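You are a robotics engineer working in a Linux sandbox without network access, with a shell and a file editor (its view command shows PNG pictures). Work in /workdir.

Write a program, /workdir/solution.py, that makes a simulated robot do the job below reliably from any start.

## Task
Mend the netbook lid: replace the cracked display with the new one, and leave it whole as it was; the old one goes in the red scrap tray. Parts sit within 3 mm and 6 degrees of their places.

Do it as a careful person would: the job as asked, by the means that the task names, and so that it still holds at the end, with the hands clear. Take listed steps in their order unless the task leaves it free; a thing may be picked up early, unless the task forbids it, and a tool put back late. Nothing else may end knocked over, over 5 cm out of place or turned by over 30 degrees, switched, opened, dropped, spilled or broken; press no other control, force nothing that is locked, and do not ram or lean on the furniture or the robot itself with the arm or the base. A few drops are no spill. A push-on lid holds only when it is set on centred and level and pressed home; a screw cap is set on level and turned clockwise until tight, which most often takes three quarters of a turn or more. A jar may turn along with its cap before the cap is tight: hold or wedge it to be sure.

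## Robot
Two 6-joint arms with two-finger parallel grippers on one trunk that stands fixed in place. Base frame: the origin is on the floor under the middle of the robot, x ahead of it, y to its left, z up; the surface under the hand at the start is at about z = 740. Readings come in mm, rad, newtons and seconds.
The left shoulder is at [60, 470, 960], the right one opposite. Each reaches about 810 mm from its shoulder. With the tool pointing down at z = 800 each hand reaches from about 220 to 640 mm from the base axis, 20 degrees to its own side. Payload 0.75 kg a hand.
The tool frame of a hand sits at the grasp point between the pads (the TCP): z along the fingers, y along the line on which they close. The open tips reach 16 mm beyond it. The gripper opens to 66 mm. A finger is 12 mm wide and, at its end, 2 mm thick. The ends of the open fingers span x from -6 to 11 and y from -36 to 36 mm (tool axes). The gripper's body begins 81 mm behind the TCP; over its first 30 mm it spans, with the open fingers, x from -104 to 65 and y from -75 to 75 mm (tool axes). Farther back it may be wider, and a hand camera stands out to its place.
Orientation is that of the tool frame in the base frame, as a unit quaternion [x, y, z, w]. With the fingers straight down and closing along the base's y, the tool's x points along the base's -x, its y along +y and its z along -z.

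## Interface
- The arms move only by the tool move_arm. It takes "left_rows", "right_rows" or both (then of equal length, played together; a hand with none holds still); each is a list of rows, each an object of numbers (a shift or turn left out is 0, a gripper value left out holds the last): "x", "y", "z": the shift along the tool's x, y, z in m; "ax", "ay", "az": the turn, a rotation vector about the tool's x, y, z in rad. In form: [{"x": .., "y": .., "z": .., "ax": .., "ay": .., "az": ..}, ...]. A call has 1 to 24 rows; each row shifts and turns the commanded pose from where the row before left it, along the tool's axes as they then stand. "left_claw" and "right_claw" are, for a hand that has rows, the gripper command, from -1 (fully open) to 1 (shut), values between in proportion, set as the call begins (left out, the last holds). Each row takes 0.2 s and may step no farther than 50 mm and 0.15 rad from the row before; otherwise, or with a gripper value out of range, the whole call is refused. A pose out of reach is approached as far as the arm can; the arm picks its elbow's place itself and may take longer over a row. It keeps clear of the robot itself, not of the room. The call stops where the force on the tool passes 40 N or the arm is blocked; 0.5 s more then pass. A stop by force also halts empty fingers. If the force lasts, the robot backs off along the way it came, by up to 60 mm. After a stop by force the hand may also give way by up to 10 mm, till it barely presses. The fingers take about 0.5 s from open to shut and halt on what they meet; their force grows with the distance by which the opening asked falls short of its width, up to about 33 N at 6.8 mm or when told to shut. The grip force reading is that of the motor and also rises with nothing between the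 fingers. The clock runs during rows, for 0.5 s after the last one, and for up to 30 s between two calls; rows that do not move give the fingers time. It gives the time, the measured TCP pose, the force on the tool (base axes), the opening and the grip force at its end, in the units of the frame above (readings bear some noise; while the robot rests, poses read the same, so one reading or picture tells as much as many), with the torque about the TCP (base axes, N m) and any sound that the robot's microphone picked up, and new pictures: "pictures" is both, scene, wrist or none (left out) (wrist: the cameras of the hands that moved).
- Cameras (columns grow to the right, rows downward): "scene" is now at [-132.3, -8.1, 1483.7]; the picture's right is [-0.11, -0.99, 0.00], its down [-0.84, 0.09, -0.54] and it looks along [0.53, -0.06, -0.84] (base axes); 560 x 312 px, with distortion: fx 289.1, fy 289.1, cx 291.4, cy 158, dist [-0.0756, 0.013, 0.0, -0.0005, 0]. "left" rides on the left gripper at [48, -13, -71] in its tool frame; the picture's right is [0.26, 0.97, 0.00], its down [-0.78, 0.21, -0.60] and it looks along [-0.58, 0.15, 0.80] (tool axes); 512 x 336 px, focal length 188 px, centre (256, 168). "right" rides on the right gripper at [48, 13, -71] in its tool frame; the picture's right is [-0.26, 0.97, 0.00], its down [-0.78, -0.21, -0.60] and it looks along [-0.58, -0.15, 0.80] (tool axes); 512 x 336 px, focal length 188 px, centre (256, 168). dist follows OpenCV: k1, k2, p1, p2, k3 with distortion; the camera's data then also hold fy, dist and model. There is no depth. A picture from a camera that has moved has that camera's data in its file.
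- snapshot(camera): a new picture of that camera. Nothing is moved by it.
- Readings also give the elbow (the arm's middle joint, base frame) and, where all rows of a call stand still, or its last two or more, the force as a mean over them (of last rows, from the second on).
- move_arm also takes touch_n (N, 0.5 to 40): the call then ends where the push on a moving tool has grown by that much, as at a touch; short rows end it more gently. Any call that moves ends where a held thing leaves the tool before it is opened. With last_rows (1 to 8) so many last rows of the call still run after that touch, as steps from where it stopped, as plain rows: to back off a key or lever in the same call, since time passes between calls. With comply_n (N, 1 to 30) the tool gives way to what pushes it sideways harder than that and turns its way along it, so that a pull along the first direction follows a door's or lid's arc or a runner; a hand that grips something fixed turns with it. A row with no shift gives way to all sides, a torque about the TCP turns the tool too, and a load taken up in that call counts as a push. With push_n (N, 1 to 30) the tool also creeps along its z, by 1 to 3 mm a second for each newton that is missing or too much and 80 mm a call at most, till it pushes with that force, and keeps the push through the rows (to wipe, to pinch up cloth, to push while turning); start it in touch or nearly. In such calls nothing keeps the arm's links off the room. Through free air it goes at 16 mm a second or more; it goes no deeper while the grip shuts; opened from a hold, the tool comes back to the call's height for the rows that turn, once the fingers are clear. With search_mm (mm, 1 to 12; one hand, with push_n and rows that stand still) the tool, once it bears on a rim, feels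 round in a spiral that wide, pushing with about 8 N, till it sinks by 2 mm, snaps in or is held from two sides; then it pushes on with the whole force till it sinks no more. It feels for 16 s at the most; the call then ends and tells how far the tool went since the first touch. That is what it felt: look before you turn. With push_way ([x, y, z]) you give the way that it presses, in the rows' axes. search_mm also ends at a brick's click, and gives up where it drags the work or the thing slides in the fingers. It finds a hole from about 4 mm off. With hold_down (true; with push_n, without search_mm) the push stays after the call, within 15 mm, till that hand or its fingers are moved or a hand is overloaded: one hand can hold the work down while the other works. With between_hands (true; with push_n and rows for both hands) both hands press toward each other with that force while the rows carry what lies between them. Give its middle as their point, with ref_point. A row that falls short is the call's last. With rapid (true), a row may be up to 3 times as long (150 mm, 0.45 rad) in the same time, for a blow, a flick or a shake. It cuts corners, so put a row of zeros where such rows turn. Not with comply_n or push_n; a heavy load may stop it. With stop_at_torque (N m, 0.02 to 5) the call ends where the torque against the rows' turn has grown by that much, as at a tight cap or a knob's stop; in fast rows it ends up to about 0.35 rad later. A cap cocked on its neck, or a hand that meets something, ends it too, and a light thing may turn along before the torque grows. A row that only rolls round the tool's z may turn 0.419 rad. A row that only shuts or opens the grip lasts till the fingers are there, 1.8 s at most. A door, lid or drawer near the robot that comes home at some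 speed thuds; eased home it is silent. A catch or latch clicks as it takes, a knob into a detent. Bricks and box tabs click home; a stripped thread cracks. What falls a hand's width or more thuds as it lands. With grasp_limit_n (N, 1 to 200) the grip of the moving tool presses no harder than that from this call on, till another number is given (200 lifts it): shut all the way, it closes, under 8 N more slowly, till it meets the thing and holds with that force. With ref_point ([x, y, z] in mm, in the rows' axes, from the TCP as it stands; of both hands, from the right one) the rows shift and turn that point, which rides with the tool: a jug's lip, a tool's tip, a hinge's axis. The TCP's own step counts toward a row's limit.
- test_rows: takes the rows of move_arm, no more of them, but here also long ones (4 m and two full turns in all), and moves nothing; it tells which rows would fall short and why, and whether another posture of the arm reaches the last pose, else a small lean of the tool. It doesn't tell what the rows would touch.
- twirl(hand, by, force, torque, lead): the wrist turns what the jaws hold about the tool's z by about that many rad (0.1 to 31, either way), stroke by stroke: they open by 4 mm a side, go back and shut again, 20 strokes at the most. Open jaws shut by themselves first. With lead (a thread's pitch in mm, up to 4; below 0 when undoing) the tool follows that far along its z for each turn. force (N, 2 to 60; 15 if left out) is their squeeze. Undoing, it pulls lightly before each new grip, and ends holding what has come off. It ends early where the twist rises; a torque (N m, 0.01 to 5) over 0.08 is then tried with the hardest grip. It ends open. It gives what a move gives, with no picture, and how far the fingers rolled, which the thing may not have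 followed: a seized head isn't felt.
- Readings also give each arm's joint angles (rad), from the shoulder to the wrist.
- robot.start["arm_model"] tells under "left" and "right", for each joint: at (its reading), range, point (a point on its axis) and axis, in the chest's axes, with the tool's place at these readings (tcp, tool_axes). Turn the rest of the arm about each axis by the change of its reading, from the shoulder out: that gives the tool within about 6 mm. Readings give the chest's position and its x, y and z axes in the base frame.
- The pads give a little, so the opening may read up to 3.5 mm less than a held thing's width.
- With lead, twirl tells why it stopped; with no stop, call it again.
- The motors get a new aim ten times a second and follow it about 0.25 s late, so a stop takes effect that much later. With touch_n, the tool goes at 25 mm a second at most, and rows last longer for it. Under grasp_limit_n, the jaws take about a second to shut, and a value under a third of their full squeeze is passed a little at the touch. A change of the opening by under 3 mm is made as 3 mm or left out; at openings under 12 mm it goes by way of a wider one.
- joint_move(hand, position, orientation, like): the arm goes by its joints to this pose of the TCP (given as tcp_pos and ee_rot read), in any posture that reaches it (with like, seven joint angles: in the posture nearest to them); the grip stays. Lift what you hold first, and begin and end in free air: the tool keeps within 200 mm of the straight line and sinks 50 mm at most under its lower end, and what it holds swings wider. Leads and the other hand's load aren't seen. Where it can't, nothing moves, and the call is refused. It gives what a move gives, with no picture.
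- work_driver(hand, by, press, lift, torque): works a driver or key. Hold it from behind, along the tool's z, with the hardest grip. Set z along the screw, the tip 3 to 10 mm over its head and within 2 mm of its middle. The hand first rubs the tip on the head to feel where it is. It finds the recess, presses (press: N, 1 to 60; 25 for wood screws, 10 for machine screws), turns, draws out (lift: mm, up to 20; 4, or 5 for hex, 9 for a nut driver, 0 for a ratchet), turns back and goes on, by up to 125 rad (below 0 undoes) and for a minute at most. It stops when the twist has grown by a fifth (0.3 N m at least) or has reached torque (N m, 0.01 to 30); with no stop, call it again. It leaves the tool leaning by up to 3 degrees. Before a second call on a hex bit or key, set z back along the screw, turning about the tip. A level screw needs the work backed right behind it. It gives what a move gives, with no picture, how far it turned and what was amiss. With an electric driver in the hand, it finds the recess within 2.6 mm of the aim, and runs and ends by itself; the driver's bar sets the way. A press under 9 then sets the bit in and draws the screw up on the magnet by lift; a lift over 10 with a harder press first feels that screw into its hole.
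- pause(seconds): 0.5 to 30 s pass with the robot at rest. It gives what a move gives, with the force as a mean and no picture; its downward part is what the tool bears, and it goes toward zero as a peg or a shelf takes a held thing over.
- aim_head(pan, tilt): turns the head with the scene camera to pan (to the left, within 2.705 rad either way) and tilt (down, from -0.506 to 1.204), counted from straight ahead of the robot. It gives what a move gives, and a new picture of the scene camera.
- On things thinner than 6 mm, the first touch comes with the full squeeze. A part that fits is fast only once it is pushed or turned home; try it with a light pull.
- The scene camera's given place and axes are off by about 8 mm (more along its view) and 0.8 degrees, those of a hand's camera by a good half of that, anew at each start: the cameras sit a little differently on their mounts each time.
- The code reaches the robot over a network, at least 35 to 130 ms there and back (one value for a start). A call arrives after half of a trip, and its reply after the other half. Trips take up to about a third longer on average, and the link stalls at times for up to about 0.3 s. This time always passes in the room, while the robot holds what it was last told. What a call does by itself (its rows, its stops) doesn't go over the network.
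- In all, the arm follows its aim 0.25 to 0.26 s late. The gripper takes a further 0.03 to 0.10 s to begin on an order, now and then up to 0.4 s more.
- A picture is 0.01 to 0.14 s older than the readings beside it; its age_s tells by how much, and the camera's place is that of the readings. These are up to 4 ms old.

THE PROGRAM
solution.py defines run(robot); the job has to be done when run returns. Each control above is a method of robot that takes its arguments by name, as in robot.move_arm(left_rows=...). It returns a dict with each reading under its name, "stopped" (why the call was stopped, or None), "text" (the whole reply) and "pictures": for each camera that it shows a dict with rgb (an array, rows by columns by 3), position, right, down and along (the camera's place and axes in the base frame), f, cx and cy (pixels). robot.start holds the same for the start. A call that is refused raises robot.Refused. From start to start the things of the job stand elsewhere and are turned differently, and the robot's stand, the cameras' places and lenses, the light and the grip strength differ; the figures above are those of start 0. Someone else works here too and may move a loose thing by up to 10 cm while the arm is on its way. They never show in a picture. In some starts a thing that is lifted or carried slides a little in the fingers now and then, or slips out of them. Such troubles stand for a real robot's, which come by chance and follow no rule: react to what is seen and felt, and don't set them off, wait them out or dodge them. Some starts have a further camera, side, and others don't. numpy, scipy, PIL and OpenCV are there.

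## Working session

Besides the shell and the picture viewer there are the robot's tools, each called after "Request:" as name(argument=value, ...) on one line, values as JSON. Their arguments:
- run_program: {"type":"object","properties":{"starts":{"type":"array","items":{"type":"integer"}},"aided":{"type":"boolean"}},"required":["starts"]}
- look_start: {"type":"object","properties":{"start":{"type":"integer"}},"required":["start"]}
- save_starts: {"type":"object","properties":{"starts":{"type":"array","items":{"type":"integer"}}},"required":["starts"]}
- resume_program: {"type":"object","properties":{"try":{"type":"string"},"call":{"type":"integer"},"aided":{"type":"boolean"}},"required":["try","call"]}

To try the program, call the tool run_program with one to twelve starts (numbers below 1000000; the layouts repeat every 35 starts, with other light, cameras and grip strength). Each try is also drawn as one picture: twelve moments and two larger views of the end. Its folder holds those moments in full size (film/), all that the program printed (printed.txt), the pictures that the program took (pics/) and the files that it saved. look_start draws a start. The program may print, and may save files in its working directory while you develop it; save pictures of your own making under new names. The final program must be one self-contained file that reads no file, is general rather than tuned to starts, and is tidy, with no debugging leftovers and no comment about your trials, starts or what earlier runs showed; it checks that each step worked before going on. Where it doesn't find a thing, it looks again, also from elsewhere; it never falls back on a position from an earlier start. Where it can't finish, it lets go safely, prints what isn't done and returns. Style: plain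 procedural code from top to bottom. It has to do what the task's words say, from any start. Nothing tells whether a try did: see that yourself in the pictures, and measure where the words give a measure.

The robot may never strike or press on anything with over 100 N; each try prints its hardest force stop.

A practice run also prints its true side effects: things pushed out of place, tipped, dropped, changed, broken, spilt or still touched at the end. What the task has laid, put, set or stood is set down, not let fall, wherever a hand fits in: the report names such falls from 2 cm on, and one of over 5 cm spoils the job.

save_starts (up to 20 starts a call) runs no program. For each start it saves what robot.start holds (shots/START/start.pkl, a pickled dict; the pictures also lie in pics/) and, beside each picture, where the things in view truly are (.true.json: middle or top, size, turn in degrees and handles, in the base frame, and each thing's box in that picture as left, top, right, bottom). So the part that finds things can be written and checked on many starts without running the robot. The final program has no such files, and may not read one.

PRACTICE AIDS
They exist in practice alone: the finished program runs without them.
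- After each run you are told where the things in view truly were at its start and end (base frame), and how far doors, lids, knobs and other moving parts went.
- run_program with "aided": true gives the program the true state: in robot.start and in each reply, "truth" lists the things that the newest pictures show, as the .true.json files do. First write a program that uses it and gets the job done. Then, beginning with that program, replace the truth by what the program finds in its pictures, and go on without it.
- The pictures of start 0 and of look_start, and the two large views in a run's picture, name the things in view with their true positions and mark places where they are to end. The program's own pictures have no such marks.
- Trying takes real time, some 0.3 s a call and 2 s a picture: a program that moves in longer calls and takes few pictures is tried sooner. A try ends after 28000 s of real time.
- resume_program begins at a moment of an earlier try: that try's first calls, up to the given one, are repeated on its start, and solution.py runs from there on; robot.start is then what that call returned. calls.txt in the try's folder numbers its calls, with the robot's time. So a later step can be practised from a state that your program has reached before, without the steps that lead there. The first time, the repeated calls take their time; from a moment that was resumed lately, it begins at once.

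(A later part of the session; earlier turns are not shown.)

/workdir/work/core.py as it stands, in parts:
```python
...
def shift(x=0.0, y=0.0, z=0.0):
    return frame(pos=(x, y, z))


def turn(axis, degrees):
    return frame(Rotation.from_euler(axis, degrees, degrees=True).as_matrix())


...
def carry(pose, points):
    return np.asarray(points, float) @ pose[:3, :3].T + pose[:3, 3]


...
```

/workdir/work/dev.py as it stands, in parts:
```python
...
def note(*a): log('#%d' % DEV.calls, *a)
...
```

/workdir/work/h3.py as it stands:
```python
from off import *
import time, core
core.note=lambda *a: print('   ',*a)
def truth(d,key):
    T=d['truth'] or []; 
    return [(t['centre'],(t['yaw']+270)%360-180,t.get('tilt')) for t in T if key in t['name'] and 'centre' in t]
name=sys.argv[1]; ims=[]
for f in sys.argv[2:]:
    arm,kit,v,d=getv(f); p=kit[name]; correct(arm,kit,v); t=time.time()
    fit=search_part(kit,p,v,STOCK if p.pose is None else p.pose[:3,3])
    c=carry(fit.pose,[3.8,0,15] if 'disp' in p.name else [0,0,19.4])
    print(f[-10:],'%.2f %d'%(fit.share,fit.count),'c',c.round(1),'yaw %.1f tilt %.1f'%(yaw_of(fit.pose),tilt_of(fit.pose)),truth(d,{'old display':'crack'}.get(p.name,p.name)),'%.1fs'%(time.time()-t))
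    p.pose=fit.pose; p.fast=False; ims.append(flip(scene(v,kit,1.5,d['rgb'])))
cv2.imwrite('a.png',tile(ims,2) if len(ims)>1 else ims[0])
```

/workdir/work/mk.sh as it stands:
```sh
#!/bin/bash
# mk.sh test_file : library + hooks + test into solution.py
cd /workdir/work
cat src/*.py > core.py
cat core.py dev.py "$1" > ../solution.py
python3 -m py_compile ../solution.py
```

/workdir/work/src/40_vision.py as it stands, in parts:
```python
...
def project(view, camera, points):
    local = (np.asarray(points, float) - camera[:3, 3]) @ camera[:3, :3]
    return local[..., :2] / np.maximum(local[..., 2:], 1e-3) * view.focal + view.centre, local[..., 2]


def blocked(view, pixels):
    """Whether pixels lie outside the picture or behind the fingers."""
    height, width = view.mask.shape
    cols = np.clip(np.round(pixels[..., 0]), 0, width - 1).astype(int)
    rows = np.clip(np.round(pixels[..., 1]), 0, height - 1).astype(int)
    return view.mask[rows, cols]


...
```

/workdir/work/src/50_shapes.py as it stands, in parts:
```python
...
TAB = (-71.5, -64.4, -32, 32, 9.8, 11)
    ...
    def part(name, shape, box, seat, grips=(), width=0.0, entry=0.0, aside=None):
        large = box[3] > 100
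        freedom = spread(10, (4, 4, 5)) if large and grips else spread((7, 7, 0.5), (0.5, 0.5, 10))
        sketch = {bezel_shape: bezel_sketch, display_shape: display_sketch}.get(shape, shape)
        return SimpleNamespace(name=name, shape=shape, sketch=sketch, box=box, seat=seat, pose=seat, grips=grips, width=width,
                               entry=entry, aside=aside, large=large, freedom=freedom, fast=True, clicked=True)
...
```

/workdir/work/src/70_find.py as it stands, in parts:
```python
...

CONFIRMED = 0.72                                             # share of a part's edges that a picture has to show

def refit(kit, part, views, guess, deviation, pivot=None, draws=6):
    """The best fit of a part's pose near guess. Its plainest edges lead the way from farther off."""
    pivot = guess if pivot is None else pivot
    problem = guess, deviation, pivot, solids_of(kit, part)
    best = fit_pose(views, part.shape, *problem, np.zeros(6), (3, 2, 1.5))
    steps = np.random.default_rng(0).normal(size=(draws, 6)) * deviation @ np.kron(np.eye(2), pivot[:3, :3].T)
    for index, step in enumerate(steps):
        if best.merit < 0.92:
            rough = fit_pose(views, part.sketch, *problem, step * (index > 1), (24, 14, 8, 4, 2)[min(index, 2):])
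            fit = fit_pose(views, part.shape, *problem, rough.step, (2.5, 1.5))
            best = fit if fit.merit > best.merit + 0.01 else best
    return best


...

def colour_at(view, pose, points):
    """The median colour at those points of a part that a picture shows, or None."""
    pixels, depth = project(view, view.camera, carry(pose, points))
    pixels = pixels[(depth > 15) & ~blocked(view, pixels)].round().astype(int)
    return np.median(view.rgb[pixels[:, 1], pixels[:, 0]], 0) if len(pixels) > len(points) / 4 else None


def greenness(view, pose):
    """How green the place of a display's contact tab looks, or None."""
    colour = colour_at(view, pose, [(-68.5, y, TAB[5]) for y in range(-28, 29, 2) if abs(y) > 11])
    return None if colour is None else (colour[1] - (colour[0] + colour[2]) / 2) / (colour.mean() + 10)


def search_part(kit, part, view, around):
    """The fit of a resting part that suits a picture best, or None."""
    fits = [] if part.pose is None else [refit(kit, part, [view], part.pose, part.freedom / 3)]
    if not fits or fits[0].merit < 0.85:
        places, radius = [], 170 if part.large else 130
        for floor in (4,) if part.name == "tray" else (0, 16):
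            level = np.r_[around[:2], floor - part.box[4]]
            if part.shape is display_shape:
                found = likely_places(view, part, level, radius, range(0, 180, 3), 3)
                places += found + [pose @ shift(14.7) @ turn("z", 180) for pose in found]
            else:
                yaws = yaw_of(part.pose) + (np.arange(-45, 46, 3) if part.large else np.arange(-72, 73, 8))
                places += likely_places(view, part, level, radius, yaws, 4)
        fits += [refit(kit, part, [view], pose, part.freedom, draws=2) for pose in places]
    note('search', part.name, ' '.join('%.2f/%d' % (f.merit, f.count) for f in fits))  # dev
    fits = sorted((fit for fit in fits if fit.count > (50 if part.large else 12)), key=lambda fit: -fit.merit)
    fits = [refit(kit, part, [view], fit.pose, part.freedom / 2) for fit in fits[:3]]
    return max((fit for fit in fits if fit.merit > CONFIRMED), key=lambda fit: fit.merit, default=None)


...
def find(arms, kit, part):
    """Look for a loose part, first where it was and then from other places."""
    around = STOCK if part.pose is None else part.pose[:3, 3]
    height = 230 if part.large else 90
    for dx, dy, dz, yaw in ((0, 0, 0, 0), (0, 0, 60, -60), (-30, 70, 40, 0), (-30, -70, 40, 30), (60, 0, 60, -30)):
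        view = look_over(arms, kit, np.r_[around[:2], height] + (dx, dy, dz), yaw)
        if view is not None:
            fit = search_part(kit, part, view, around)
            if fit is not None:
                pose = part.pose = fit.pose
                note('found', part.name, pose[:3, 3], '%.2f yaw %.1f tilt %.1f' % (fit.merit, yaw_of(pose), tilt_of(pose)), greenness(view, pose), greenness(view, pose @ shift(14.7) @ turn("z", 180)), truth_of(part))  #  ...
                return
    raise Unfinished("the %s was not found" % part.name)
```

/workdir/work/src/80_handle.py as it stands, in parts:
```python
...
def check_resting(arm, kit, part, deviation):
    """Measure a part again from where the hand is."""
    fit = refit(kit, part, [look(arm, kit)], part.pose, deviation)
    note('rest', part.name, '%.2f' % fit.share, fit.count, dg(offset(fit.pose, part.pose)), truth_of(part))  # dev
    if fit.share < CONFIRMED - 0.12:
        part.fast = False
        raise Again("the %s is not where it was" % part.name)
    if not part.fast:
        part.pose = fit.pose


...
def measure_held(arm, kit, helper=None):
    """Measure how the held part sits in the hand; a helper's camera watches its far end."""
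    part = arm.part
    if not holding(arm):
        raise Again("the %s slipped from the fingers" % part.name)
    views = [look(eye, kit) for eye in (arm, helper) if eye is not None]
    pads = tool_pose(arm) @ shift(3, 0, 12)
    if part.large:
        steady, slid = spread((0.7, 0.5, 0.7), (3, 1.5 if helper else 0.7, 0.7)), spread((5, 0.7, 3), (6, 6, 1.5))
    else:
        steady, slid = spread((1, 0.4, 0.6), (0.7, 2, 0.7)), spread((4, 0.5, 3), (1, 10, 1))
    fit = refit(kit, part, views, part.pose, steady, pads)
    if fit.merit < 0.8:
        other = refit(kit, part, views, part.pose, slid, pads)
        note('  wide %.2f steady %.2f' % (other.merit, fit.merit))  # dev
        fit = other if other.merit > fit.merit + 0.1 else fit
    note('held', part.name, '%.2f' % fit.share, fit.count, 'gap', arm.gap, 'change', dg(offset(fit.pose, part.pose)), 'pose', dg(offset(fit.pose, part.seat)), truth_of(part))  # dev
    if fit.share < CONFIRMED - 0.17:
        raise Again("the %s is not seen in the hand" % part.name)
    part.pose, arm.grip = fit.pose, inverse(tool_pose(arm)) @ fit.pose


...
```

```bash
cd /workdir/work; python3 - <<'E'
p='src/70_find.py'; s=open(p).read()
s=s.replace("best = fit if fit.merit > best.merit + 0.01 else best","best = fit if fit.merit > best.merit + 0.025 else best")
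s=s.replace("CONFIRMED = 0.72 ","CONFIRMED = 0.66 ")
a=s.index('def colour_at'); b=s.index('def search_part')
s=s[:a]+'''def tab_shows(view, pose):
    """Whether a display's green contact tab is seen on its hinge side, and not across from it."""
    greens = []
    for x in (-68.5, 83.2):
        pixels = project(view, view.camera, carry(pose, [(x, y, TAB[5]) for y in range(-28, 29, 2) if abs(y) > 11]))[0]
        cols, rows = pixels[~blocked(view, pixels)].round().astype(int).T
        red, green, blue = view.rgb[rows, cols].T
        greens.append(np.sum((green - np.maximum(red, blue)) / (green + 10) > 0.08))
    note('green', greens)  # dev
    return greens[0] > greens[1] + 2


'''+s[b:]
s=s.replace('''    fits = [refit(kit, part, [view], fit.pose, part.freedom / 2) for fit in fits[:3]]
''','''    if part.name == "new display":
        fits = [fit for fit in fits[:6] if tab_shows(view, fit.pose)]
    fits = [refit(kit, part, [view], fit.pose, part.freedom / 2) for fit in fits[:3]]
''')
s=s.replace(''', greenness(view, pose), greenness(view, pose @ shift(14.7) @ turn("z", 180))''','')
open(p,'w').write(s)
p='src/80_handle.py'; s=open(p).read()
s=s.replace("CONFIRMED - 0.12","CONFIRMED - 0.08").replace("CONFIRMED - 0.17","CONFIRMED - 0.12")
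open(p,'w').write(s)
E
./mk.sh t9.py; python3 h3.py 'new display' ../runs/020_start0/v0215r.pkl ../runs/020_start1/v0196r.pkl  ../runs/020_start2/v0184r.pkl ../runs/020_start3/v0188r.pkl | grep -v search | tr '\n' ' '
```

```text
    green [np.int64(18), np.int64(0)]     green [np.int64(18), np.int64(0)]     green [np.int64(18), np.int64(0)]     green [np.int64(17), np.int64(0)]     green [np.int64(0), np.int64(18)]     green [np.int64(0), np.int64(18)] v0215r.pkl 0.88 221 c [ -91.4 -382.5   10.6] yaw -18.7 tilt 4.8 [([402.0, -381.0, 759.0], -19.0, 5)] 6.0s     green [np.int64(18), np.int64(0)]     green [np.int64(18), np.int64(0)]     green [np.int64(18), np.int64(0)]     green [np.int64(14), np.int64(0)]     green [np.int64(0), np.int64(12)]     green [np.int64(0), np.int64(12)] v0196r.pkl 0.88 192 c [-123.1 -338.6   11.8] yaw -177.4 tilt 0.9 [([371.0, -339.0, 759.0], -177.0, 0)] 3.9s     green [np.int64(18), np.int64(0)]     green [np.int64(18), np.int64(0)]     green [np.int64(18), np.int64(0)]     green [np.int64(18), np.int64(0)]     green [np.int64(18), np.int64(0)]     green [np.int64(17), np.int64(0)] v0184r.pkl 0.74 148 c [ -77.6 -321.6   10.5] yaw -92.0 tilt 3.2 [([415.0, -220.0, 757.0], -92.0, 4)] 3.9s     green [np.int64(18), np.int64(0)]     green [np.int64(18), np.int64(0)]     green [np.int64(18), np.int64(0)]     green [np.int64(18), np.int64(0)]     green [np.int64(0), np.int64(17)]     green [np.int64(0), np.int64(17)] v0188r.pkl 0.85 207 c [ -96.8 -379.9    7.8] yaw 1.5 tilt 3.4 [([397.0, -380.0, 759.0], 1.0, 6)] 3.8s 
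```

Request:
run_program(starts=[2,4,5,6,7,8,9,10,11,12,13,14], aided=true)

```text
start 2: the program ran to its end; ended at 308 s after 194 calls; force stops 0; side effects: none; picture: runs/021_start2/film.png
truly, at the start (base frame, mm): new display middle [415.0, -220.0, 757.0], turned 178.0 degrees; black bezel middle [493.0, 100.0, 764.0], turned -90.0 degrees; grey hinge cover middle [396.0, 192.0, 764.0], turned -90.0 degrees; grey hinge cover middle [396.0, 8.0, 764.0], turned -90.0 degrees; cracked display middle [497.0, 100.0, 760.0], turned -90.0 degrees; lid scrap top [386.0, 400.0, 749.0], turned -90.0 degrees; blue kit board middle [458.0, 100.0, 746.0], turned -90.0 degrees; netbook lid middle [493.0, 100.0, 757.0], turned -90.0 degrees; red scrap tray middle [386.0, 400.0, 756.0], turned -90.0 degrees
truly, at the end (base frame, mm): new display middle [420.0, -173.0, 759.0], turned -89.0 degrees; white video plug middle [336.0, 100.0, 750.0], turned -90.0 degrees; black bezel middle [426.0, 684.0, 745.0], turned -90.0 degrees; grey hinge cover middle [335.0, 181.0, 754.0], turned -90.0 degrees; grey hinge cover middle [338.0, 20.0, 754.0], turned -88.0 degrees; cracked display middle [384.0, 402.0, 755.0], turned -89.0 degrees; lid scrap top [386.0, 402.0, 749.0], turned -90.0 degrees; red scrap tray middle [386.0, 402.0, 756.0], turned -90.0 degrees; blue kit board middle [458.0, 100.0, 746.0], turned -90.0 degrees; netbook lid middle [493.0, 100.0, 757.0], turned -90.0 degrees
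#189 again the new display is not seen in the hand
#194 FAILED the new display slipped from the fingers
real 545 s, cpu 23 s

start 4: the program ran to its end; ended at 759 s after 501 calls; force stops 2, the hardest at 40 N; side effects: none; picture: runs/021_start4/film.png
truly, at the start (base frame, mm): new display middle [432.0, -273.0, 759.0], turned 92.0 degrees; black bezel middle [493.0, 50.0, 764.0], turned -90.0 degrees; grey hinge cover middle [396.0, 142.0, 764.0], turned -90.0 degrees; grey hinge cover middle [396.0, -42.0, 764.0], turned -90.0 degrees; cracked display middle [497.0, 50.0, 760.0], turned -90.0 degrees; lid scrap top [386.0, 350.0, 749.0], turned -90.0 degrees; red scrap tray middle [386.0, 350.0, 756.0], turned -90.0 degrees; netbook lid middle [493.0, 50.0, 757.0], turned -90.0 degrees; blue kit board middle [458.0, 50.0, 746.0], turned -90.0 degrees
truly, at the end (base frame, mm): new display middle [498.0, 50.0, 760.0], turned -90.0 degrees; black bezel middle [493.0, 50.0, 764.0], turned -90.0 degrees; grey hinge cover middle [396.0, 142.0, 764.0], turned -90.0 degrees; grey hinge cover middle [396.0, -42.0, 764.0], turned -91.0 degrees; cracked display middle [387.0, 352.0, 755.0], turned -90.0 degrees; lid scrap top [386.0, 351.0, 749.0], turned -90.0 degrees; red scrap tray middle [386.0, 351.0, 756.0], turned -90.0 degrees; grey tray middle [738.0, 425.0, 760.0], turned -90.0 degrees
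#342 again the left cover is not where it was
#433 again the left cover does not go into its guides
DONE
real 1317 s, cpu 61 s

start 5: the program ran to its end; ended at 442 s after 285 calls; force stops 0; side effects: none; picture: runs/021_start5/film.png
truly, at the start (base frame, mm): new display middle [415.0, -338.0, 759.0], turned 125.0 degrees; black bezel middle [493.0, 0.0, 764.0], turned -90.0 degrees; grey hinge cover middle [396.0, 92.0, 764.0], turned -90.0 degrees; grey hinge cover middle [396.0, -92.0, 764.0], turned -90.0 degrees; cracked display middle [497.0, 0.0, 760.0], turned -90.0 degrees; lid scrap top [386.0, 300.0, 749.0], turned -90.0 degrees; blue kit board middle [458.0, 0.0, 746.0], turned -90.0 degrees; netbook lid middle [493.0, 0.0, 757.0], turned -90.0 degrees; red scrap tray middle [386.0, 300.0, 756.0], turned -90.0 degrees; lid leaflet middle [750.0, -3.0, 873.0], turned -90.0 degrees
truly, at the end (base frame, mm): new display middle [414.0, -344.0, 759.0], turned 122.0 degrees; white video plug middle [338.0, -1.0, 750.0], turned -90.0 degrees; black bezel middle [431.0, 586.0, 745.0], turned -90.0 degrees; grey hinge cover middle [338.0, 81.0, 754.0], turned -90.0 degrees; grey hinge cover middle [335.0, -81.0, 754.0], turned -90.0 degrees; cracked display middle [385.0, 301.0, 755.0], turned -90.0 degrees; lid scrap top [386.0, 301.0, 749.0], turned -90.0 degrees; red scrap tray middle [386.0, 301.0, 756.0], turned -90.0 degrees; blue kit board middle [458.0, 0.0, 746.0], turned -90.0 degrees; netbook lid middle [493.0, 0.0, 757.0], turned -90.0 degrees; lid leaflet middle [750.0, -3.0, 873.0], turned -90.0 degrees
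#198 again the right arm cannot reach [ -66. -454.   44.]
#220 again the new display is not seen in the hand
#248 again the right arm cannot reach [ -69. -458.   44.]
#277 again the right arm cannot reach [ -70. -459.   45.]
#285 FAILED gave up new display
real 739 s, cpu 34 s

start 6: the program ran to its end; ended at 526 s after 374 calls; force stops 0; side effects: lid display is still touched; picture: runs/021_start6/film.png
truly, at the start (base frame, mm): new display middle [444.0, -254.0, 758.0], turned 178.0 degrees; black bezel middle [493.0, 0.0, 764.0], turned -90.0 degrees; grey hinge cover middle [396.0, 92.0, 764.0], turned -90.0 degrees; grey hinge cover middle [396.0, -92.0, 764.0], turned -90.0 degrees; cracked display middle [497.0, 0.0, 760.0], turned -90.0 degrees; lid scrap top [386.0, 300.0, 749.0], turned -90.0 degrees; red scrap tray middle [386.0, 300.0, 756.0], turned -90.0 degrees; blue kit board middle [458.0, 0.0, 746.0], turned -90.0 degrees; netbook lid middle [493.0, 0.0, 757.0], turned -90.0 degrees; lid leaflet middle [748.0, 8.0, 873.0], turned -88.0 degrees
truly, at the end (base frame, mm): new display middle [499.0, 0.0, 765.0], turned -90.0 degrees; black bezel middle [423.0, 585.0, 745.0], turned -90.0 degrees; grey hinge cover middle [336.0, -78.0, 754.0], turned -90.0 degrees; cracked display middle [388.0, 303.0, 755.0], turned -90.0 degrees; lid scrap top [387.0, 303.0, 749.0], turned -90.0 degrees; netbook lid middle [497.0, 12.0, 757.0], turned -88.0 degrees; blue kit board middle [458.0, 2.0, 746.0], turned -90.0 degrees; red scrap tray middle [387.0, 303.0, 756.0], turned -90.0 degrees; lid leaflet middle [748.0, 8.0, 873.0], turned -88.0 degrees; grey tray middle [738.0, 375.0, 760.0], turned -90.0 degrees; yellow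 cloth middle [746.0, 396.0, 763.0], its own corners [[767.0, 285.0, 745.0], [777.0, 399.0, 745.0], [667.0, 472.0, 745.0], [801.0, 364.0, 745.0]], 21% lying open
#307 again the new display slipped from the fingers
#374 again the left arm cannot reach [ 10. 121.  15.]
#374 FAILED the left arm cannot reach [ 11. 120.  41.]
real 991 s, cpu 45 s

start 7: the program ran to its end; ended at 739 s after 478 calls; force stops 0; side effects: none; picture: runs/021_start7/film.png
truly, at the start (base frame, mm): new display middle [422.0, -369.0, 759.0], turned -152.0 degrees; black bezel middle [493.0, -50.0, 764.0], turned -90.0 degrees; grey hinge cover middle [396.0, 42.0, 764.0], turned -90.0 degrees; grey hinge cover middle [396.0, -142.0, 764.0], turned -90.0 degrees; cracked display middle [497.0, -50.0, 760.0], turned -90.0 degrees; lid scrap top [386.0, 250.0, 749.0], turned -90.0 degrees; red scrap tray middle [386.0, 250.0, 756.0], turned -90.0 degrees; blue kit board middle [458.0, -50.0, 746.0], turned -90.0 degrees; netbook lid middle [493.0, -50.0, 757.0], turned -90.0 degrees
truly, at the end (base frame, mm): new display middle [498.0, -49.0, 760.0], turned -90.0 degrees; black bezel middle [493.0, -50.0, 764.0], turned -90.0 degrees; grey hinge cover middle [396.0, 42.0, 764.0], turned -90.0 degrees; grey hinge cover middle [396.0, -142.0, 764.0], turned -90.0 degrees; cracked display middle [391.0, 251.0, 755.0], turned -90.0 degrees; lid scrap top [387.0, 252.0, 749.0], turned -90.0 degrees; red scrap tray middle [387.0, 252.0, 756.0], turned -90.0 degrees; blue kit board middle [458.0, -50.0, 746.0], turned -90.0 degrees
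#193 again the new display slipped from the fingers
#344 again the bezel is not home
DONE
real 1207 s, cpu 50 s

start 8: the program ran to its end; ended at 741 s after 487 calls; force stops 0; side effects: none; picture: runs/021_start8/film.png
truly, at the start (base frame, mm): new display middle [424.0, -319.0, 759.0], turned -88.0 degrees; black bezel middle [493.0, 0.0, 764.0], turned -90.0 degrees; grey hinge cover middle [396.0, 92.0, 764.0], turned -90.0 degrees; grey hinge cover middle [396.0, -92.0, 764.0], turned -90.0 degrees; cracked display middle [497.0, 0.0, 760.0], turned -90.0 degrees; lid scrap top [386.0, 300.0, 749.0], turned -90.0 degrees; red scrap tray middle [386.0, 300.0, 756.0], turned -90.0 degrees; blue kit board middle [458.0, 0.0, 746.0], turned -90.0 degrees; netbook lid middle [493.0, 0.0, 757.0], turned -90.0 degrees
truly, at the end (base frame, mm): new display middle [498.0, 1.0, 760.0], turned -90.0 degrees; black bezel middle [493.0, 0.0, 764.0], turned -90.0 degrees; grey hinge cover middle [396.0, 92.0, 764.0], turned -90.0 degrees; grey hinge cover middle [396.0, -92.0, 764.0], turned -90.0 degrees; cracked display middle [389.0, 302.0, 755.0], turned -90.0 degrees; lid scrap top [386.0, 302.0, 749.0], turned -90.0 degrees; red scrap tray middle [386.0, 302.0, 756.0], turned -90.0 degrees
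#445 again the right cover does not go into its guides
DONE
real 1230 s, cpu 43 s

start 9: the program ran to its end; ended at 686 s after 458 calls; force stops 0; side effects: none; picture: runs/021_start9/film.png
truly, at the start (base frame, mm): new display middle [439.0, -439.0, 759.0], turned 138.0 degrees; black bezel middle [493.0, -100.0, 764.0], turned -90.0 degrees; grey hinge cover middle [396.0, -8.0, 764.0], turned -90.0 degrees; grey hinge cover middle [396.0, -192.0, 764.0], turned -90.0 degrees; cracked display middle [497.0, -100.0, 760.0], turned -90.0 degrees; lid scrap top [386.0, 200.0, 749.0], turned -90.0 degrees; red scrap tray middle [386.0, 200.0, 756.0], turned -90.0 degrees; blue kit board middle [458.0, -100.0, 746.0], turned -90.0 degrees; netbook lid middle [493.0, -100.0, 757.0], turned -90.0 degrees; lid leaflet middle [750.0, -106.0, 873.0], turned -88.0 degrees
truly, at the end (base frame, mm): new display middle [498.0, -99.0, 760.0], turned -90.0 degrees; black bezel middle [493.0, -100.0, 764.0], turned -90.0 degrees; grey hinge cover middle [396.0, -8.0, 764.0], turned -90.0 degrees; grey hinge cover middle [396.0, -192.0, 764.0], turned -90.0 degrees; cracked display middle [387.0, 199.0, 755.0], turned -90.0 degrees; lid scrap top [386.0, 201.0, 749.0], turned -90.0 degrees; red scrap tray middle [386.0, 201.0, 756.0], turned -90.0 degrees; blue kit board middle [458.0, -100.0, 746.0], turned -90.0 degrees; netbook lid middle [493.0, -100.0, 757.0], turned -90.0 degrees
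#158 again the old display slipped from the fingers
#226 again the new display slipped from the fingers
DONE
real 1184 s, cpu 55 s

start 10: the program ran to its end; ended at 734 s after 526 calls; force stops 0; side effects: none; picture: runs/021_start10/film.png
truly, at the start (base frame, mm): new display middle [399.0, -214.0, 757.0], turned 178.0 degrees; black bezel middle [493.0, 100.0, 764.0], turned -90.0 degrees; grey hinge cover middle [396.0, 192.0, 764.0], turned -90.0 degrees; grey hinge cover middle [396.0, 8.0, 764.0], turned -90.0 degrees; cracked display middle [497.0, 100.0, 760.0], turned -90.0 degrees; lid scrap top [386.0, 400.0, 749.0], turned -90.0 degrees; red scrap tray middle [386.0, 400.0, 756.0], turned -90.0 degrees; blue kit board middle [458.0, 100.0, 746.0], turned -90.0 degrees; netbook lid middle [493.0, 100.0, 757.0], turned -90.0 degrees
truly, at the end (base frame, mm): new display middle [497.0, 100.0, 760.0], turned -90.0 degrees; black bezel middle [493.0, 100.0, 764.0], turned -90.0 degrees; grey hinge cover middle [396.0, 192.0, 764.0], turned -89.0 degrees; grey hinge cover middle [396.0, 8.0, 764.0], turned -90.0 degrees; cracked display middle [386.0, 399.0, 755.0], turned -90.0 degrees; lid scrap top [386.0, 400.0, 749.0], turned -90.0 degrees; red scrap tray middle [386.0, 400.0, 756.0], turned -90.0 degrees; blue kit board middle [458.0, 100.0, 746.0], turned -90.0 degrees; netbook lid middle [493.0, 100.0, 757.0], turned -90.0 degrees
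#311 again the plug does not go into its guides
DONE
real 1327 s, cpu 57 s

start 11: the program ran to its end; ended at 450 s after 271 calls; force stops 0; side effects: none; picture: runs/021_start11/film.png
truly, at the start (base frame, mm): new display middle [419.0, -305.0, 759.0], turned 132.0 degrees; black bezel middle [493.0, 0.0, 764.0], turned -90.0 degrees; grey hinge cover middle [396.0, 92.0, 764.0], turned -90.0 degrees; grey hinge cover middle [396.0, -92.0, 764.0], turned -90.0 degrees; cracked display middle [497.0, 0.0, 760.0], turned -90.0 degrees; lid scrap top [386.0, 300.0, 749.0], turned -90.0 degrees; blue kit board middle [458.0, 0.0, 746.0], turned -90.0 degrees; red scrap tray middle [386.0, 300.0, 756.0], turned -90.0 degrees; netbook lid middle [493.0, 0.0, 757.0], turned -90.0 degrees
truly, at the end (base frame, mm): new display middle [422.0, -311.0, 759.0], turned 132.0 degrees; white video plug middle [335.0, 0.0, 750.0], turned -90.0 degrees; black bezel middle [427.0, 586.0, 745.0], turned -90.0 degrees; grey hinge cover middle [335.0, 80.0, 754.0], turned -90.0 degrees; grey hinge cover middle [335.0, -80.0, 754.0], turned -90.0 degrees; cracked display middle [386.0, 302.0, 755.0], turned -90.0 degrees; lid scrap top [386.0, 302.0, 749.0], turned -90.0 degrees; blue kit board middle [458.0, 0.0, 746.0], turned -90.0 degrees; red scrap tray middle [386.0, 302.0, 756.0], turned -90.0 degrees; netbook lid middle [493.0, 0.0, 757.0], turned -90.0 degrees
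#185 again the right arm cannot reach [ -66. -422.   42.]
#212 again the right arm cannot reach [ -63. -423.   41.]
#238 again the new display is not seen in the hand
#262 again the right arm cannot reach [ -62. -426.   42.]
#271 FAILED gave up new display
real 738 s, cpu 31 s

start 12: the program ran to its end; ended at 575 s after 396 calls; force stops 0; side effects: none; picture: runs/021_start12/film.png
truly, at the start (base frame, mm): new display middle [474.0, -310.0, 758.0], turned -112.0 degrees; black bezel middle [493.0, 0.0, 764.0], turned -90.0 degrees; grey hinge cover middle [396.0, 92.0, 764.0], turned -90.0 degrees; grey hinge cover middle [396.0, -92.0, 764.0], turned -90.0 degrees; cracked display middle [497.0, 0.0, 760.0], turned -90.0 degrees; lid scrap top [386.0, 300.0, 749.0], turned -90.0 degrees; red scrap tray middle [386.0, 300.0, 756.0], turned -90.0 degrees; blue kit board middle [458.0, 0.0, 746.0], turned -90.0 degrees; netbook lid middle [493.0, 0.0, 757.0], turned -90.0 degrees
truly, at the end (base frame, mm): new display middle [497.0, 0.0, 760.0], turned -90.0 degrees; black bezel middle [493.0, 0.0, 764.0], turned -90.0 degrees; grey hinge cover middle [396.0, 92.0, 764.0], turned -90.0 degrees; grey hinge cover middle [396.0, -92.0, 764.0], turned -90.0 degrees; cracked display middle [385.0, 300.0, 755.0], turned -90.0 degrees; lid scrap top [386.0, 301.0, 749.0], turned -90.0 degrees; red scrap tray middle [386.0, 301.0, 756.0], turned -90.0 degrees
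DONE
real 958 s, cpu 34 s

start 13: the program ran to its end; ended at 485 s after 290 calls; force stops 0; side effects: none; picture: runs/021_start13/film.png
truly, at the start (base frame, mm): new display middle [400.0, -343.0, 759.0], turned 125.0 degrees; black bezel middle [493.0, 0.0, 764.0], turned -90.0 degrees; grey hinge cover middle [396.0, 92.0, 764.0], turned -90.0 degrees; grey hinge cover middle [396.0, -92.0, 764.0], turned -90.0 degrees; cracked display middle [497.0, 0.0, 760.0], turned -90.0 degrees; lid scrap top [386.0, 300.0, 749.0], turned -90.0 degrees; red scrap tray middle [386.0, 300.0, 756.0], turned -90.0 degrees; blue kit board middle [458.0, 0.0, 746.0], turned -90.0 degrees; netbook lid middle [493.0, 0.0, 757.0], turned -90.0 degrees; lid leaflet middle [744.0, 4.0, 873.0], turned -90.0 degrees
truly, at the end (base frame, mm): new display middle [399.0, -346.0, 759.0], turned 124.0 degrees; white video plug middle [336.0, -2.0, 750.0], turned -90.0 degrees; black bezel middle [428.0, 585.0, 745.0], turned -90.0 degrees; grey hinge cover middle [335.0, 82.0, 754.0], turned -90.0 degrees; grey hinge cover middle [335.0, -80.0, 754.0], turned -90.0 degrees; cracked display middle [387.0, 302.0, 755.0], turned -90.0 degrees; lid scrap top [386.0, 302.0, 749.0], turned -90.0 degrees; red scrap tray middle [386.0, 302.0, 756.0], turned -90.0 degrees; blue kit board middle [458.0, 0.0, 746.0], turned -90.0 degrees; netbook lid middle [493.0, 0.0, 757.0], turned -90.0 degrees
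#194 again the right arm cannot reach [ -82. -462.   44.]
#224 again the right arm cannot reach [ -86. -464.   44.]
#253 again the right arm cannot reach [ -84. -465.   44.]
#282 again the right arm cannot reach [ -83. -466.   45.]
#290 FAILED gave up new display
real 800 s, cpu 41 s

start 14: the program ran to its end; ended at 586 s after 386 calls; force stops 0; side effects: none; picture: runs/021_start14/film.png
truly, at the start (base frame, mm): new display middle [404.0, -356.0, 759.0], turned 92.0 degrees; black bezel middle [493.0, 0.0, 764.0], turned -90.0 degrees; grey hinge cover middle [396.0, 92.0, 764.0], turned -90.0 degrees; grey hinge cover middle [396.0, -92.0, 764.0], turned -90.0 degrees; cracked display middle [497.0, 0.0, 760.0], turned -90.0 degrees; lid scrap top [386.0, 300.0, 749.0], turned -90.0 degrees; blue kit board middle [458.0, 0.0, 746.0], turned -90.0 degrees; netbook lid middle [493.0, 0.0, 757.0], turned -90.0 degrees; red scrap tray middle [386.0, 300.0, 756.0], turned -90.0 degrees; lid leaflet middle [744.0, -19.0, 873.0], turned -89.0 degrees
truly, at the end (base frame, mm): new display middle [497.0, 0.0, 760.0], turned -90.0 degrees; black bezel middle [493.0, 0.0, 764.0], turned -90.0 degrees; grey hinge cover middle [396.0, 92.0, 764.0], turned -90.0 degrees; grey hinge cover middle [396.0, -92.0, 764.0], turned -89.0 degrees; cracked display middle [387.0, 300.0, 755.0], turned -90.0 degrees; lid scrap top [386.0, 301.0, 749.0], turned -90.0 degrees; red scrap tray middle [386.0, 301.0, 756.0], turned -90.0 degrees
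#318 again the left cover is not where it was
DONE
real 983 s, cpu 41 s
```

```bash
cd /workdir/work; cat > nv.py <<'E'
# nv.py run from to [skip-regex] : compact notes
import sys,re
run,a,b=sys.argv[1],int(sys.argv[2]),int(sys.argv[3]); skip=sys.argv[4] if len(sys.argv)>4 else None
n=0
for l in open('/workdir/runs/%s/notes.txt'%run):
    m=re.search(r'#(\d+)|call (\d+)',l)
    if m: n=int(m.group(1) or m.group(2))
    if a<=n<=b and not re.search(r'correct . 0(\.\d+)? \[0\. 0\. 0|green|in tray',l) and not (skip and re.search(skip,l)):
        l=re.sub(r'-?\d+\.\d*',lambda m:('%.1f'%float(m.group()) if abs(float(m.group()))>=1 or 'share' in l or not re.match(r'0\.\d\d$',m.group()) else m.group()[1:]),l)
        print(re.sub(r' +',' ',l).replace('-0.0','0').replace('.0 ',' ').replace('[ ','[').replace('; the commanded pose is now the measured one','').strip()[:190])
E
echo S2; python3 nv.py 021_start2 165 200; echo S6; python3 nv.py 021_start6 180 375
```

```text
S2
#165 rest old display .96 152 [.35 -0.3 .12 .49 .39 .21] T(-109 302 10 yaw 1 tilt 0)
== checkpoint 5 call 165 t 247.9
#169 search new display .64/130 .63/129 .63/129 .76/152 .74/151 .75/152 .63/129 .64/123 .63/129 .75/152 .72/141 .74/151
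#169 found new display [-77.8 -318.5 -4.6] .76 yaw -92 tilt 3 T(-78 -320 12 yaw -92 tilt 4)
#169 plan new display right [7 -120.7 17.4] [.59 0 -0.8] -0.8 92.0
#172 rest new display .97 191 [-1.9 -1.6 -0.5 -1.9 -0.9 .36] T(-78 -320 12 yaw -92 tilt 4)
#175 rest new display .74 133 [-0.2 -0.1 .06 .07 .08 -0.1] T(-78 -320 12 yaw -92 tilt 4)
#180 at grip [.84 .42 2.8 -0.3 -0.3 0]
#183 held new display .86 142 gap 5.6 change [-0.3 -3.1 -4.5 .49 2 -1.4] pose [-81.7 -322.9 24.7 -5.3 -1.2 -92.8 ] T(-78 -320 42 yaw -92 tilt 5)
#185 correct r .72 [2.1 .38 -0.1 0 -0.3 -0.1]
#185 held new display .89 147 gap 5.6 change [-0.2 .88 .07 .05 -0.1 .44] pose [-81.6 -321.4 27.4 .14 -0.1 -46.1] T(-80 -321 44 yaw -46 tilt 0)
#187 wide .72 steady .39
#187 held new display .73 122 gap 5.6 change [5 -3.1 -13.3 -6.6 1.9 -2.7] pose [-78.4 -325.2 12.7 -6.5 2.4 -2.9] T(-79 -322 26 yaw -1 tilt 6)
#189 wide .47 steady .42
#189 held new display .43 71 gap 6.3 change [-1.3 .41 2.2 .98 -0.2 .67] pose [-49.7 -273.9 20.1 -0.1 .95 -3.7] T(-66 -274 21 yaw 5 tilt 6)
AGAIN the new display is not seen in the hand
#191 stopped in row 6 (right hand): the held thing left the tool
FAILED the new display slipped from the fingers
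S6
#180 rest new display .79 120 [-0.3 -1.2 -0.1 -0.6 -0.5 0.2 ] T(-49 -254 13 yaw -92 tilt 5)
#182 rest new display .88 134 [-0.3 -0.1 -0.5 -0.1 -0.1 -0.1] T(-49 -254 13 yaw -92 tilt 5)
#186 at grip [.42 .53 1.6 .13 -0.2 0]
#189 wide .78 steady .41
#189 held new display .80 97 gap 5.6 change [.91 -0.8 -5.2 -0.8 1.5 -0.2] pose [-49.4 -251.9 27.1 1.4 3.5 -92.6 ] T(-49 -254 46 yaw -93 tilt 6)
#191 held new display .87 106 gap 5.6 change [-0.1 .19 -0.6 -0.3 .04 .12] pose [-54.6 -250 24 -0.6 .37 -46.1] T(-52 -251 42 yaw -46 tilt 3)
#193 held new display .89 108 gap 5.6 change [-0.2 -0.1 -0.4 -0.2 0 .07] pose [-50.2 -251.7 25.3 -0.2 .16 .22] T(-47 -252 43 yaw 0 tilt 3)
#195 held new display .98 120 gap 5.6 change [.06 -0.1 -0.9 -0.4 -0.1 0] pose [-34 -167.9 24.3 -0.5 .21 .04] T(-30 -168 43 yaw 0 tilt 3)
#197 held new display .98 121 gap 5.6 change [.04 0 -0.1 0 -0.1 .01] pose [-17.7 -82.6 25.2 -0.3 .09 0.1 ] T(-14 -82 44 yaw 0 tilt 3)
#199 held new display .86 107 gap 5.6 change [-0.1 -0.6 -3.2 -1.5 -0.2 .06] pose [5.2 -9.4 19.4 -2.7 -0.2 -0.7] T(9 -9 30 yaw -1 tilt 6)
#216 correct l .54 [.61 -0.4 0.7 -0.2 -0.1 -0.1 ]
#216 wide .89 steady .57
#216 held new display .91 274 gap 6.2 change [3.7 -1.2 -7.6 -3.5 1.1 -2.5] pose [2 1.7 10.2 -3.3 1.1 -2.4] T(7 1 26 yaw -3 tilt 4)
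#230 hover [-1.9 4.3 12.1 .28 -0.1 .43]
#231 lowered [2.4 3 9.2 .47 -0.7 .26] [-2.6 -5.9 12.1] False
#233 correct l .51 [.11 -0.1 -0.1 0 .01 0]
#233 held new display .91 272 gap 6.5 change [1.4 -0.6 -5 -2.2 -1.6 -0.4] pose [3.8 2.4 4.2 -1.8 -2.3 -0.1] T(7 2 20 yaw 0 tilt 2)
#233 misfit 4.6 10.9
#241 wide .88 steady .40
#241 held new display .90 275 gap 6.2 change [-7 -1.9 -7.9 -3.5 1 3.0] pose [-8.2 -0.8 10.7 -3.5 1.1 3.1 ] T(-3 -1 26 yaw 3 tilt 4)
#246 hover [-0.2 -0.8 9.6 0 .04 0.1 ]
#247 lowered [0.1 -1 8.4 .09 -0.1 .18] [-10.7 -8.9 18.3] False
#249 held new display .91 284 gap 6.2 change [-2.2 -0.6 -2.1 -1 -0.8 1.1] pose [-2.1 -1.6 6.3 -0.9 -0.9 1.3] T(2 -2 22 yaw 1 tilt 1)
#249 misfit 5.8 9.3
#256 held new display .92 293 gap 6.5 change [2.2 -1.3 -8 -3.8 0 -0.9] pose [2.6 -1 9.4 -3.7 -0.2 -0.9] T(7 -1 25 yaw -1 tilt 4)
#259 hover [-0.5 .35 9.4 .03 .02 .11]
#260 lowered [-0.8 1.5 8.3 .53 -0.2 .23] [-7.1 -4.6 11.9] False
#262 held new display .89 278 gap 6.5 change [1.4 0 -1 -0.4 -1.2 -0.4] pose [.68 1.5 7.3 .17 -1.4 -0.2] T(4 0 22 yaw 0 tilt 0)
#262 misfit 1.9 9.5
#266 held new display .93 311 gap 6.5 change [-0.1 -1.7 -8.7 -4.2 0 .06] pose [-0.5 -2.4 10.2 -4 -0.1 -0.1] T(4 -3 25 yaw 0 tilt 4)
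#270 hover [-0.3 0.1 9.9 -0.1 0 .21]
#271 lowered [1.1 2 10 .61 -0.1 -0.1] [-2.5 -2.2 13.2] False
#273 held new display .94 321 gap 6.5 change [.64 -0.6 -3.9 -1.8 -1.4 -0.2 ] pose [1.8 1.5 6.1 -1.2 -1.6 -0.3] T(5 1 21 yaw -1 tilt 1)
#273 misfit 3 10.8
#278 held new display .92 356 gap 6.8 change [-0.1 -1.6 -7.2 -3.3 -0.3 .12] pose [.15 -2.1 9.4 -3.6 -0.1 .05] T(4 -2 24 yaw 0 tilt 4)
#279 hover [-0.2 -0.4 9.8 -0.2 -0.4 .05]
#280 lowered [-0.5 2.8 10.5 .92 .05 .25] [-7.6 -5.6 14.3] False
#282 held new display .91 336 gap 6.5 change [2.3 -0.3 -4.5 -1.9 -1.3 -0.9] pose [1.9 2.5 5.9 -1 -1.3 -0.6 ] T(5 2 20 yaw -1 tilt 1)
#282 misfit 4.4 9.7
#289 held new display .93 345 gap 6.5 change [-0.6 -1.7 -8.5 -3.8 -1.3 .48] pose [.49 -3 8.8 -3.9 -1.4 .44] T(4 -3 23 yaw 0 tilt 4)
#303 hover [3.1 -0.7 11.1 .16 -0.3 -0.3]
#304 lowered [3 -0.5 11.4 .38 -0.5 .04] [-3.7 -13.8 27 ] False
#306 held new display .96 348 gap 6.5 change [-2.1 -1.2 -6 -2.6 -0.7 .95] pose [.94 -1.6 5.4 -2.2 -1.2 1.0] T(4 -3 20 yaw 1 tilt 2)
#306 misfit 3.6 11.6
#307 stopped in row 5 (right hand): the held thing left the tool
AGAIN the new display slipped from the fingers
#315 search new display .26/65 1.0/44 .81/77 .25/11 1.0/43 .79/57 .25/11 .99/244 .84/202 .97/243 .85/206 .98/243 .83/201
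#315 found new display [.52 -1.3 4.3] .99 yaw 1.1 tilt 2.2 T(4 -3 20 yaw 1 tilt 2)
#315 plan new display left [7 120.7 14.6] [0 0 -1.0] -1 -1.1
#318 rest new display .93 143 [.36 .01 .54 .06 .37 .11] T(4 -3 20 yaw 1 tilt 2)
#321 rest new display .93 140 [.15 .23 .02 0 0 0 ] T(4 -3 20 yaw 1 tilt 2)
#323 at grip [1.5 -0.5 .13 0 -0.3 -0.1]
#326 held new display .94 122 gap 5.6 change [-0.3 .12 -3.5 1.5 .03 0] pose [-0.5 .91 21.3 0.2 -0.2 1.3] T(3 -1 36 yaw 1 tilt 0)
#328 held new display .83 108 gap 5.6 change [-0.3 -0.1 0.1 -0.1 .11 -0.1] pose [-0.4 1.1 26.1 0.2 .12 1.0] T(4 -1 40 yaw 1 tilt 1)
#330 held new display .85 111 gap 5.6 change [-0.1 0 -0.1 0 .06 0] pose [-0.5 .49 24.4 .14 .07 -0.1] T(3 -2 38 yaw 0 tilt 1)
#334 held new display .95 299 gap 5.6 change [-0.8 .08 -0.7 .41 -0.5 -0.1] pose [-0.4 .46 14.6 .51 -0.5 -0.1] T(4 -2 29 yaw 0 tilt 1)
#337 hover [.04 -0.6 9.7 -0.1 -0.1 -0.1]
#338 lowered [.72 -0.6 2 -0.4 -0.3 0.1 ] [1.3 -0.8 4.7] False
#340 held new display .92 286 gap 5.3 change [-1.4 -0.3 2.5 -1.3 -0.9 -0.5] pose [-0.7 -0.9 4.5 -1.7 -1.2 -0.4] T(4 -3 20 yaw 0 tilt 2)
#340 misfit 2 9.7
#345 held new display .91 289 gap 5.6 change [.58 0.5 -3.4 1.6 -1 .32] pose [0.6 -0.3 14 1.5 -0.8 .42] T(6 -3 29 yaw 1 tilt 2)
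#348 hover [.63 -0.3 8.2 -0.1 -0.2 0]
#349 lowered [-0.2 -0.5 .91 -0.1 -0.1 0] [3.8 -1.9 7.3] False
#351 held new display .88 273 gap 5.3 change [1 -0.5 3.2 -1.7 -1.9 .32] pose [0.8 -1 4.1 -1.8 -1.9 .29] T(6 -2 20 yaw 1 tilt 2)
#351 misfit 1.5 10.5
#355 held new display .90 285 gap 5.6 change [-0.1 .59 -3.5 1.7 -0.8 -0.1] pose [.13 .75 13.5 1.7 -0.7 -0.1 ] T(6 -2 29 yaw 0 tilt 2)
#357 hover [-0.1 -0.4 8.8 -0.1 .06 -0.1]
#358 lowered [-0.1 .65 1.2 0 -0.2 -0.1] [-1 1 4.1] False
#360 held new display .91 282 gap 5.6 change [.71 -0.4 3.2 -1.6 -2.1 .06] pose [.62 .22 4.5 -1.7 -2.3 -0.1] T(6 -2 20 yaw 0 tilt 2)
#360 misfit 0.7 11.1
#361 lowered [2.3 -1.6 3.3 -0.5 -0.6 -0.2] [3.7 -1.6 3.3] False
#363 held new display .92 280 gap 5.6 change [.23 -0.4 2.4 -1.2 -0.7 .05] pose [2.5 -2 5.7 -1.7 -1.2 -0.2] T(8 -4 21 yaw 0 tilt 3)
#363 misfit 3.3 11.0
#368 held new display .88 282 gap 5.3 change [.18 .67 -4.3 2.1 -0.5 0] pose [.44 1.3 15.4 2.3 -0.4 -0.1] T(6 -1 31 yaw 0 tilt 3)
#371 hover [-0.1 .15 8.5 .02 0 0 ]
#372 lowered [.42 0 1.7 0 -0.3 -0.1] [-6.3 4.6 5.6] False
#374 held new display .91 279 gap 5.6 change [.72 -0.5 3.4 -1.7 -1.6 .12] pose [1.1 -0.5 5 -1.7 -1.9 0 ] T(6 -2 20 yaw 0 tilt 2)
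#374 misfit 1 11.2
AGAIN the left arm cannot reach [10 121 15.0]
FAILED the left arm cannot reach [11 120 41.0]
```

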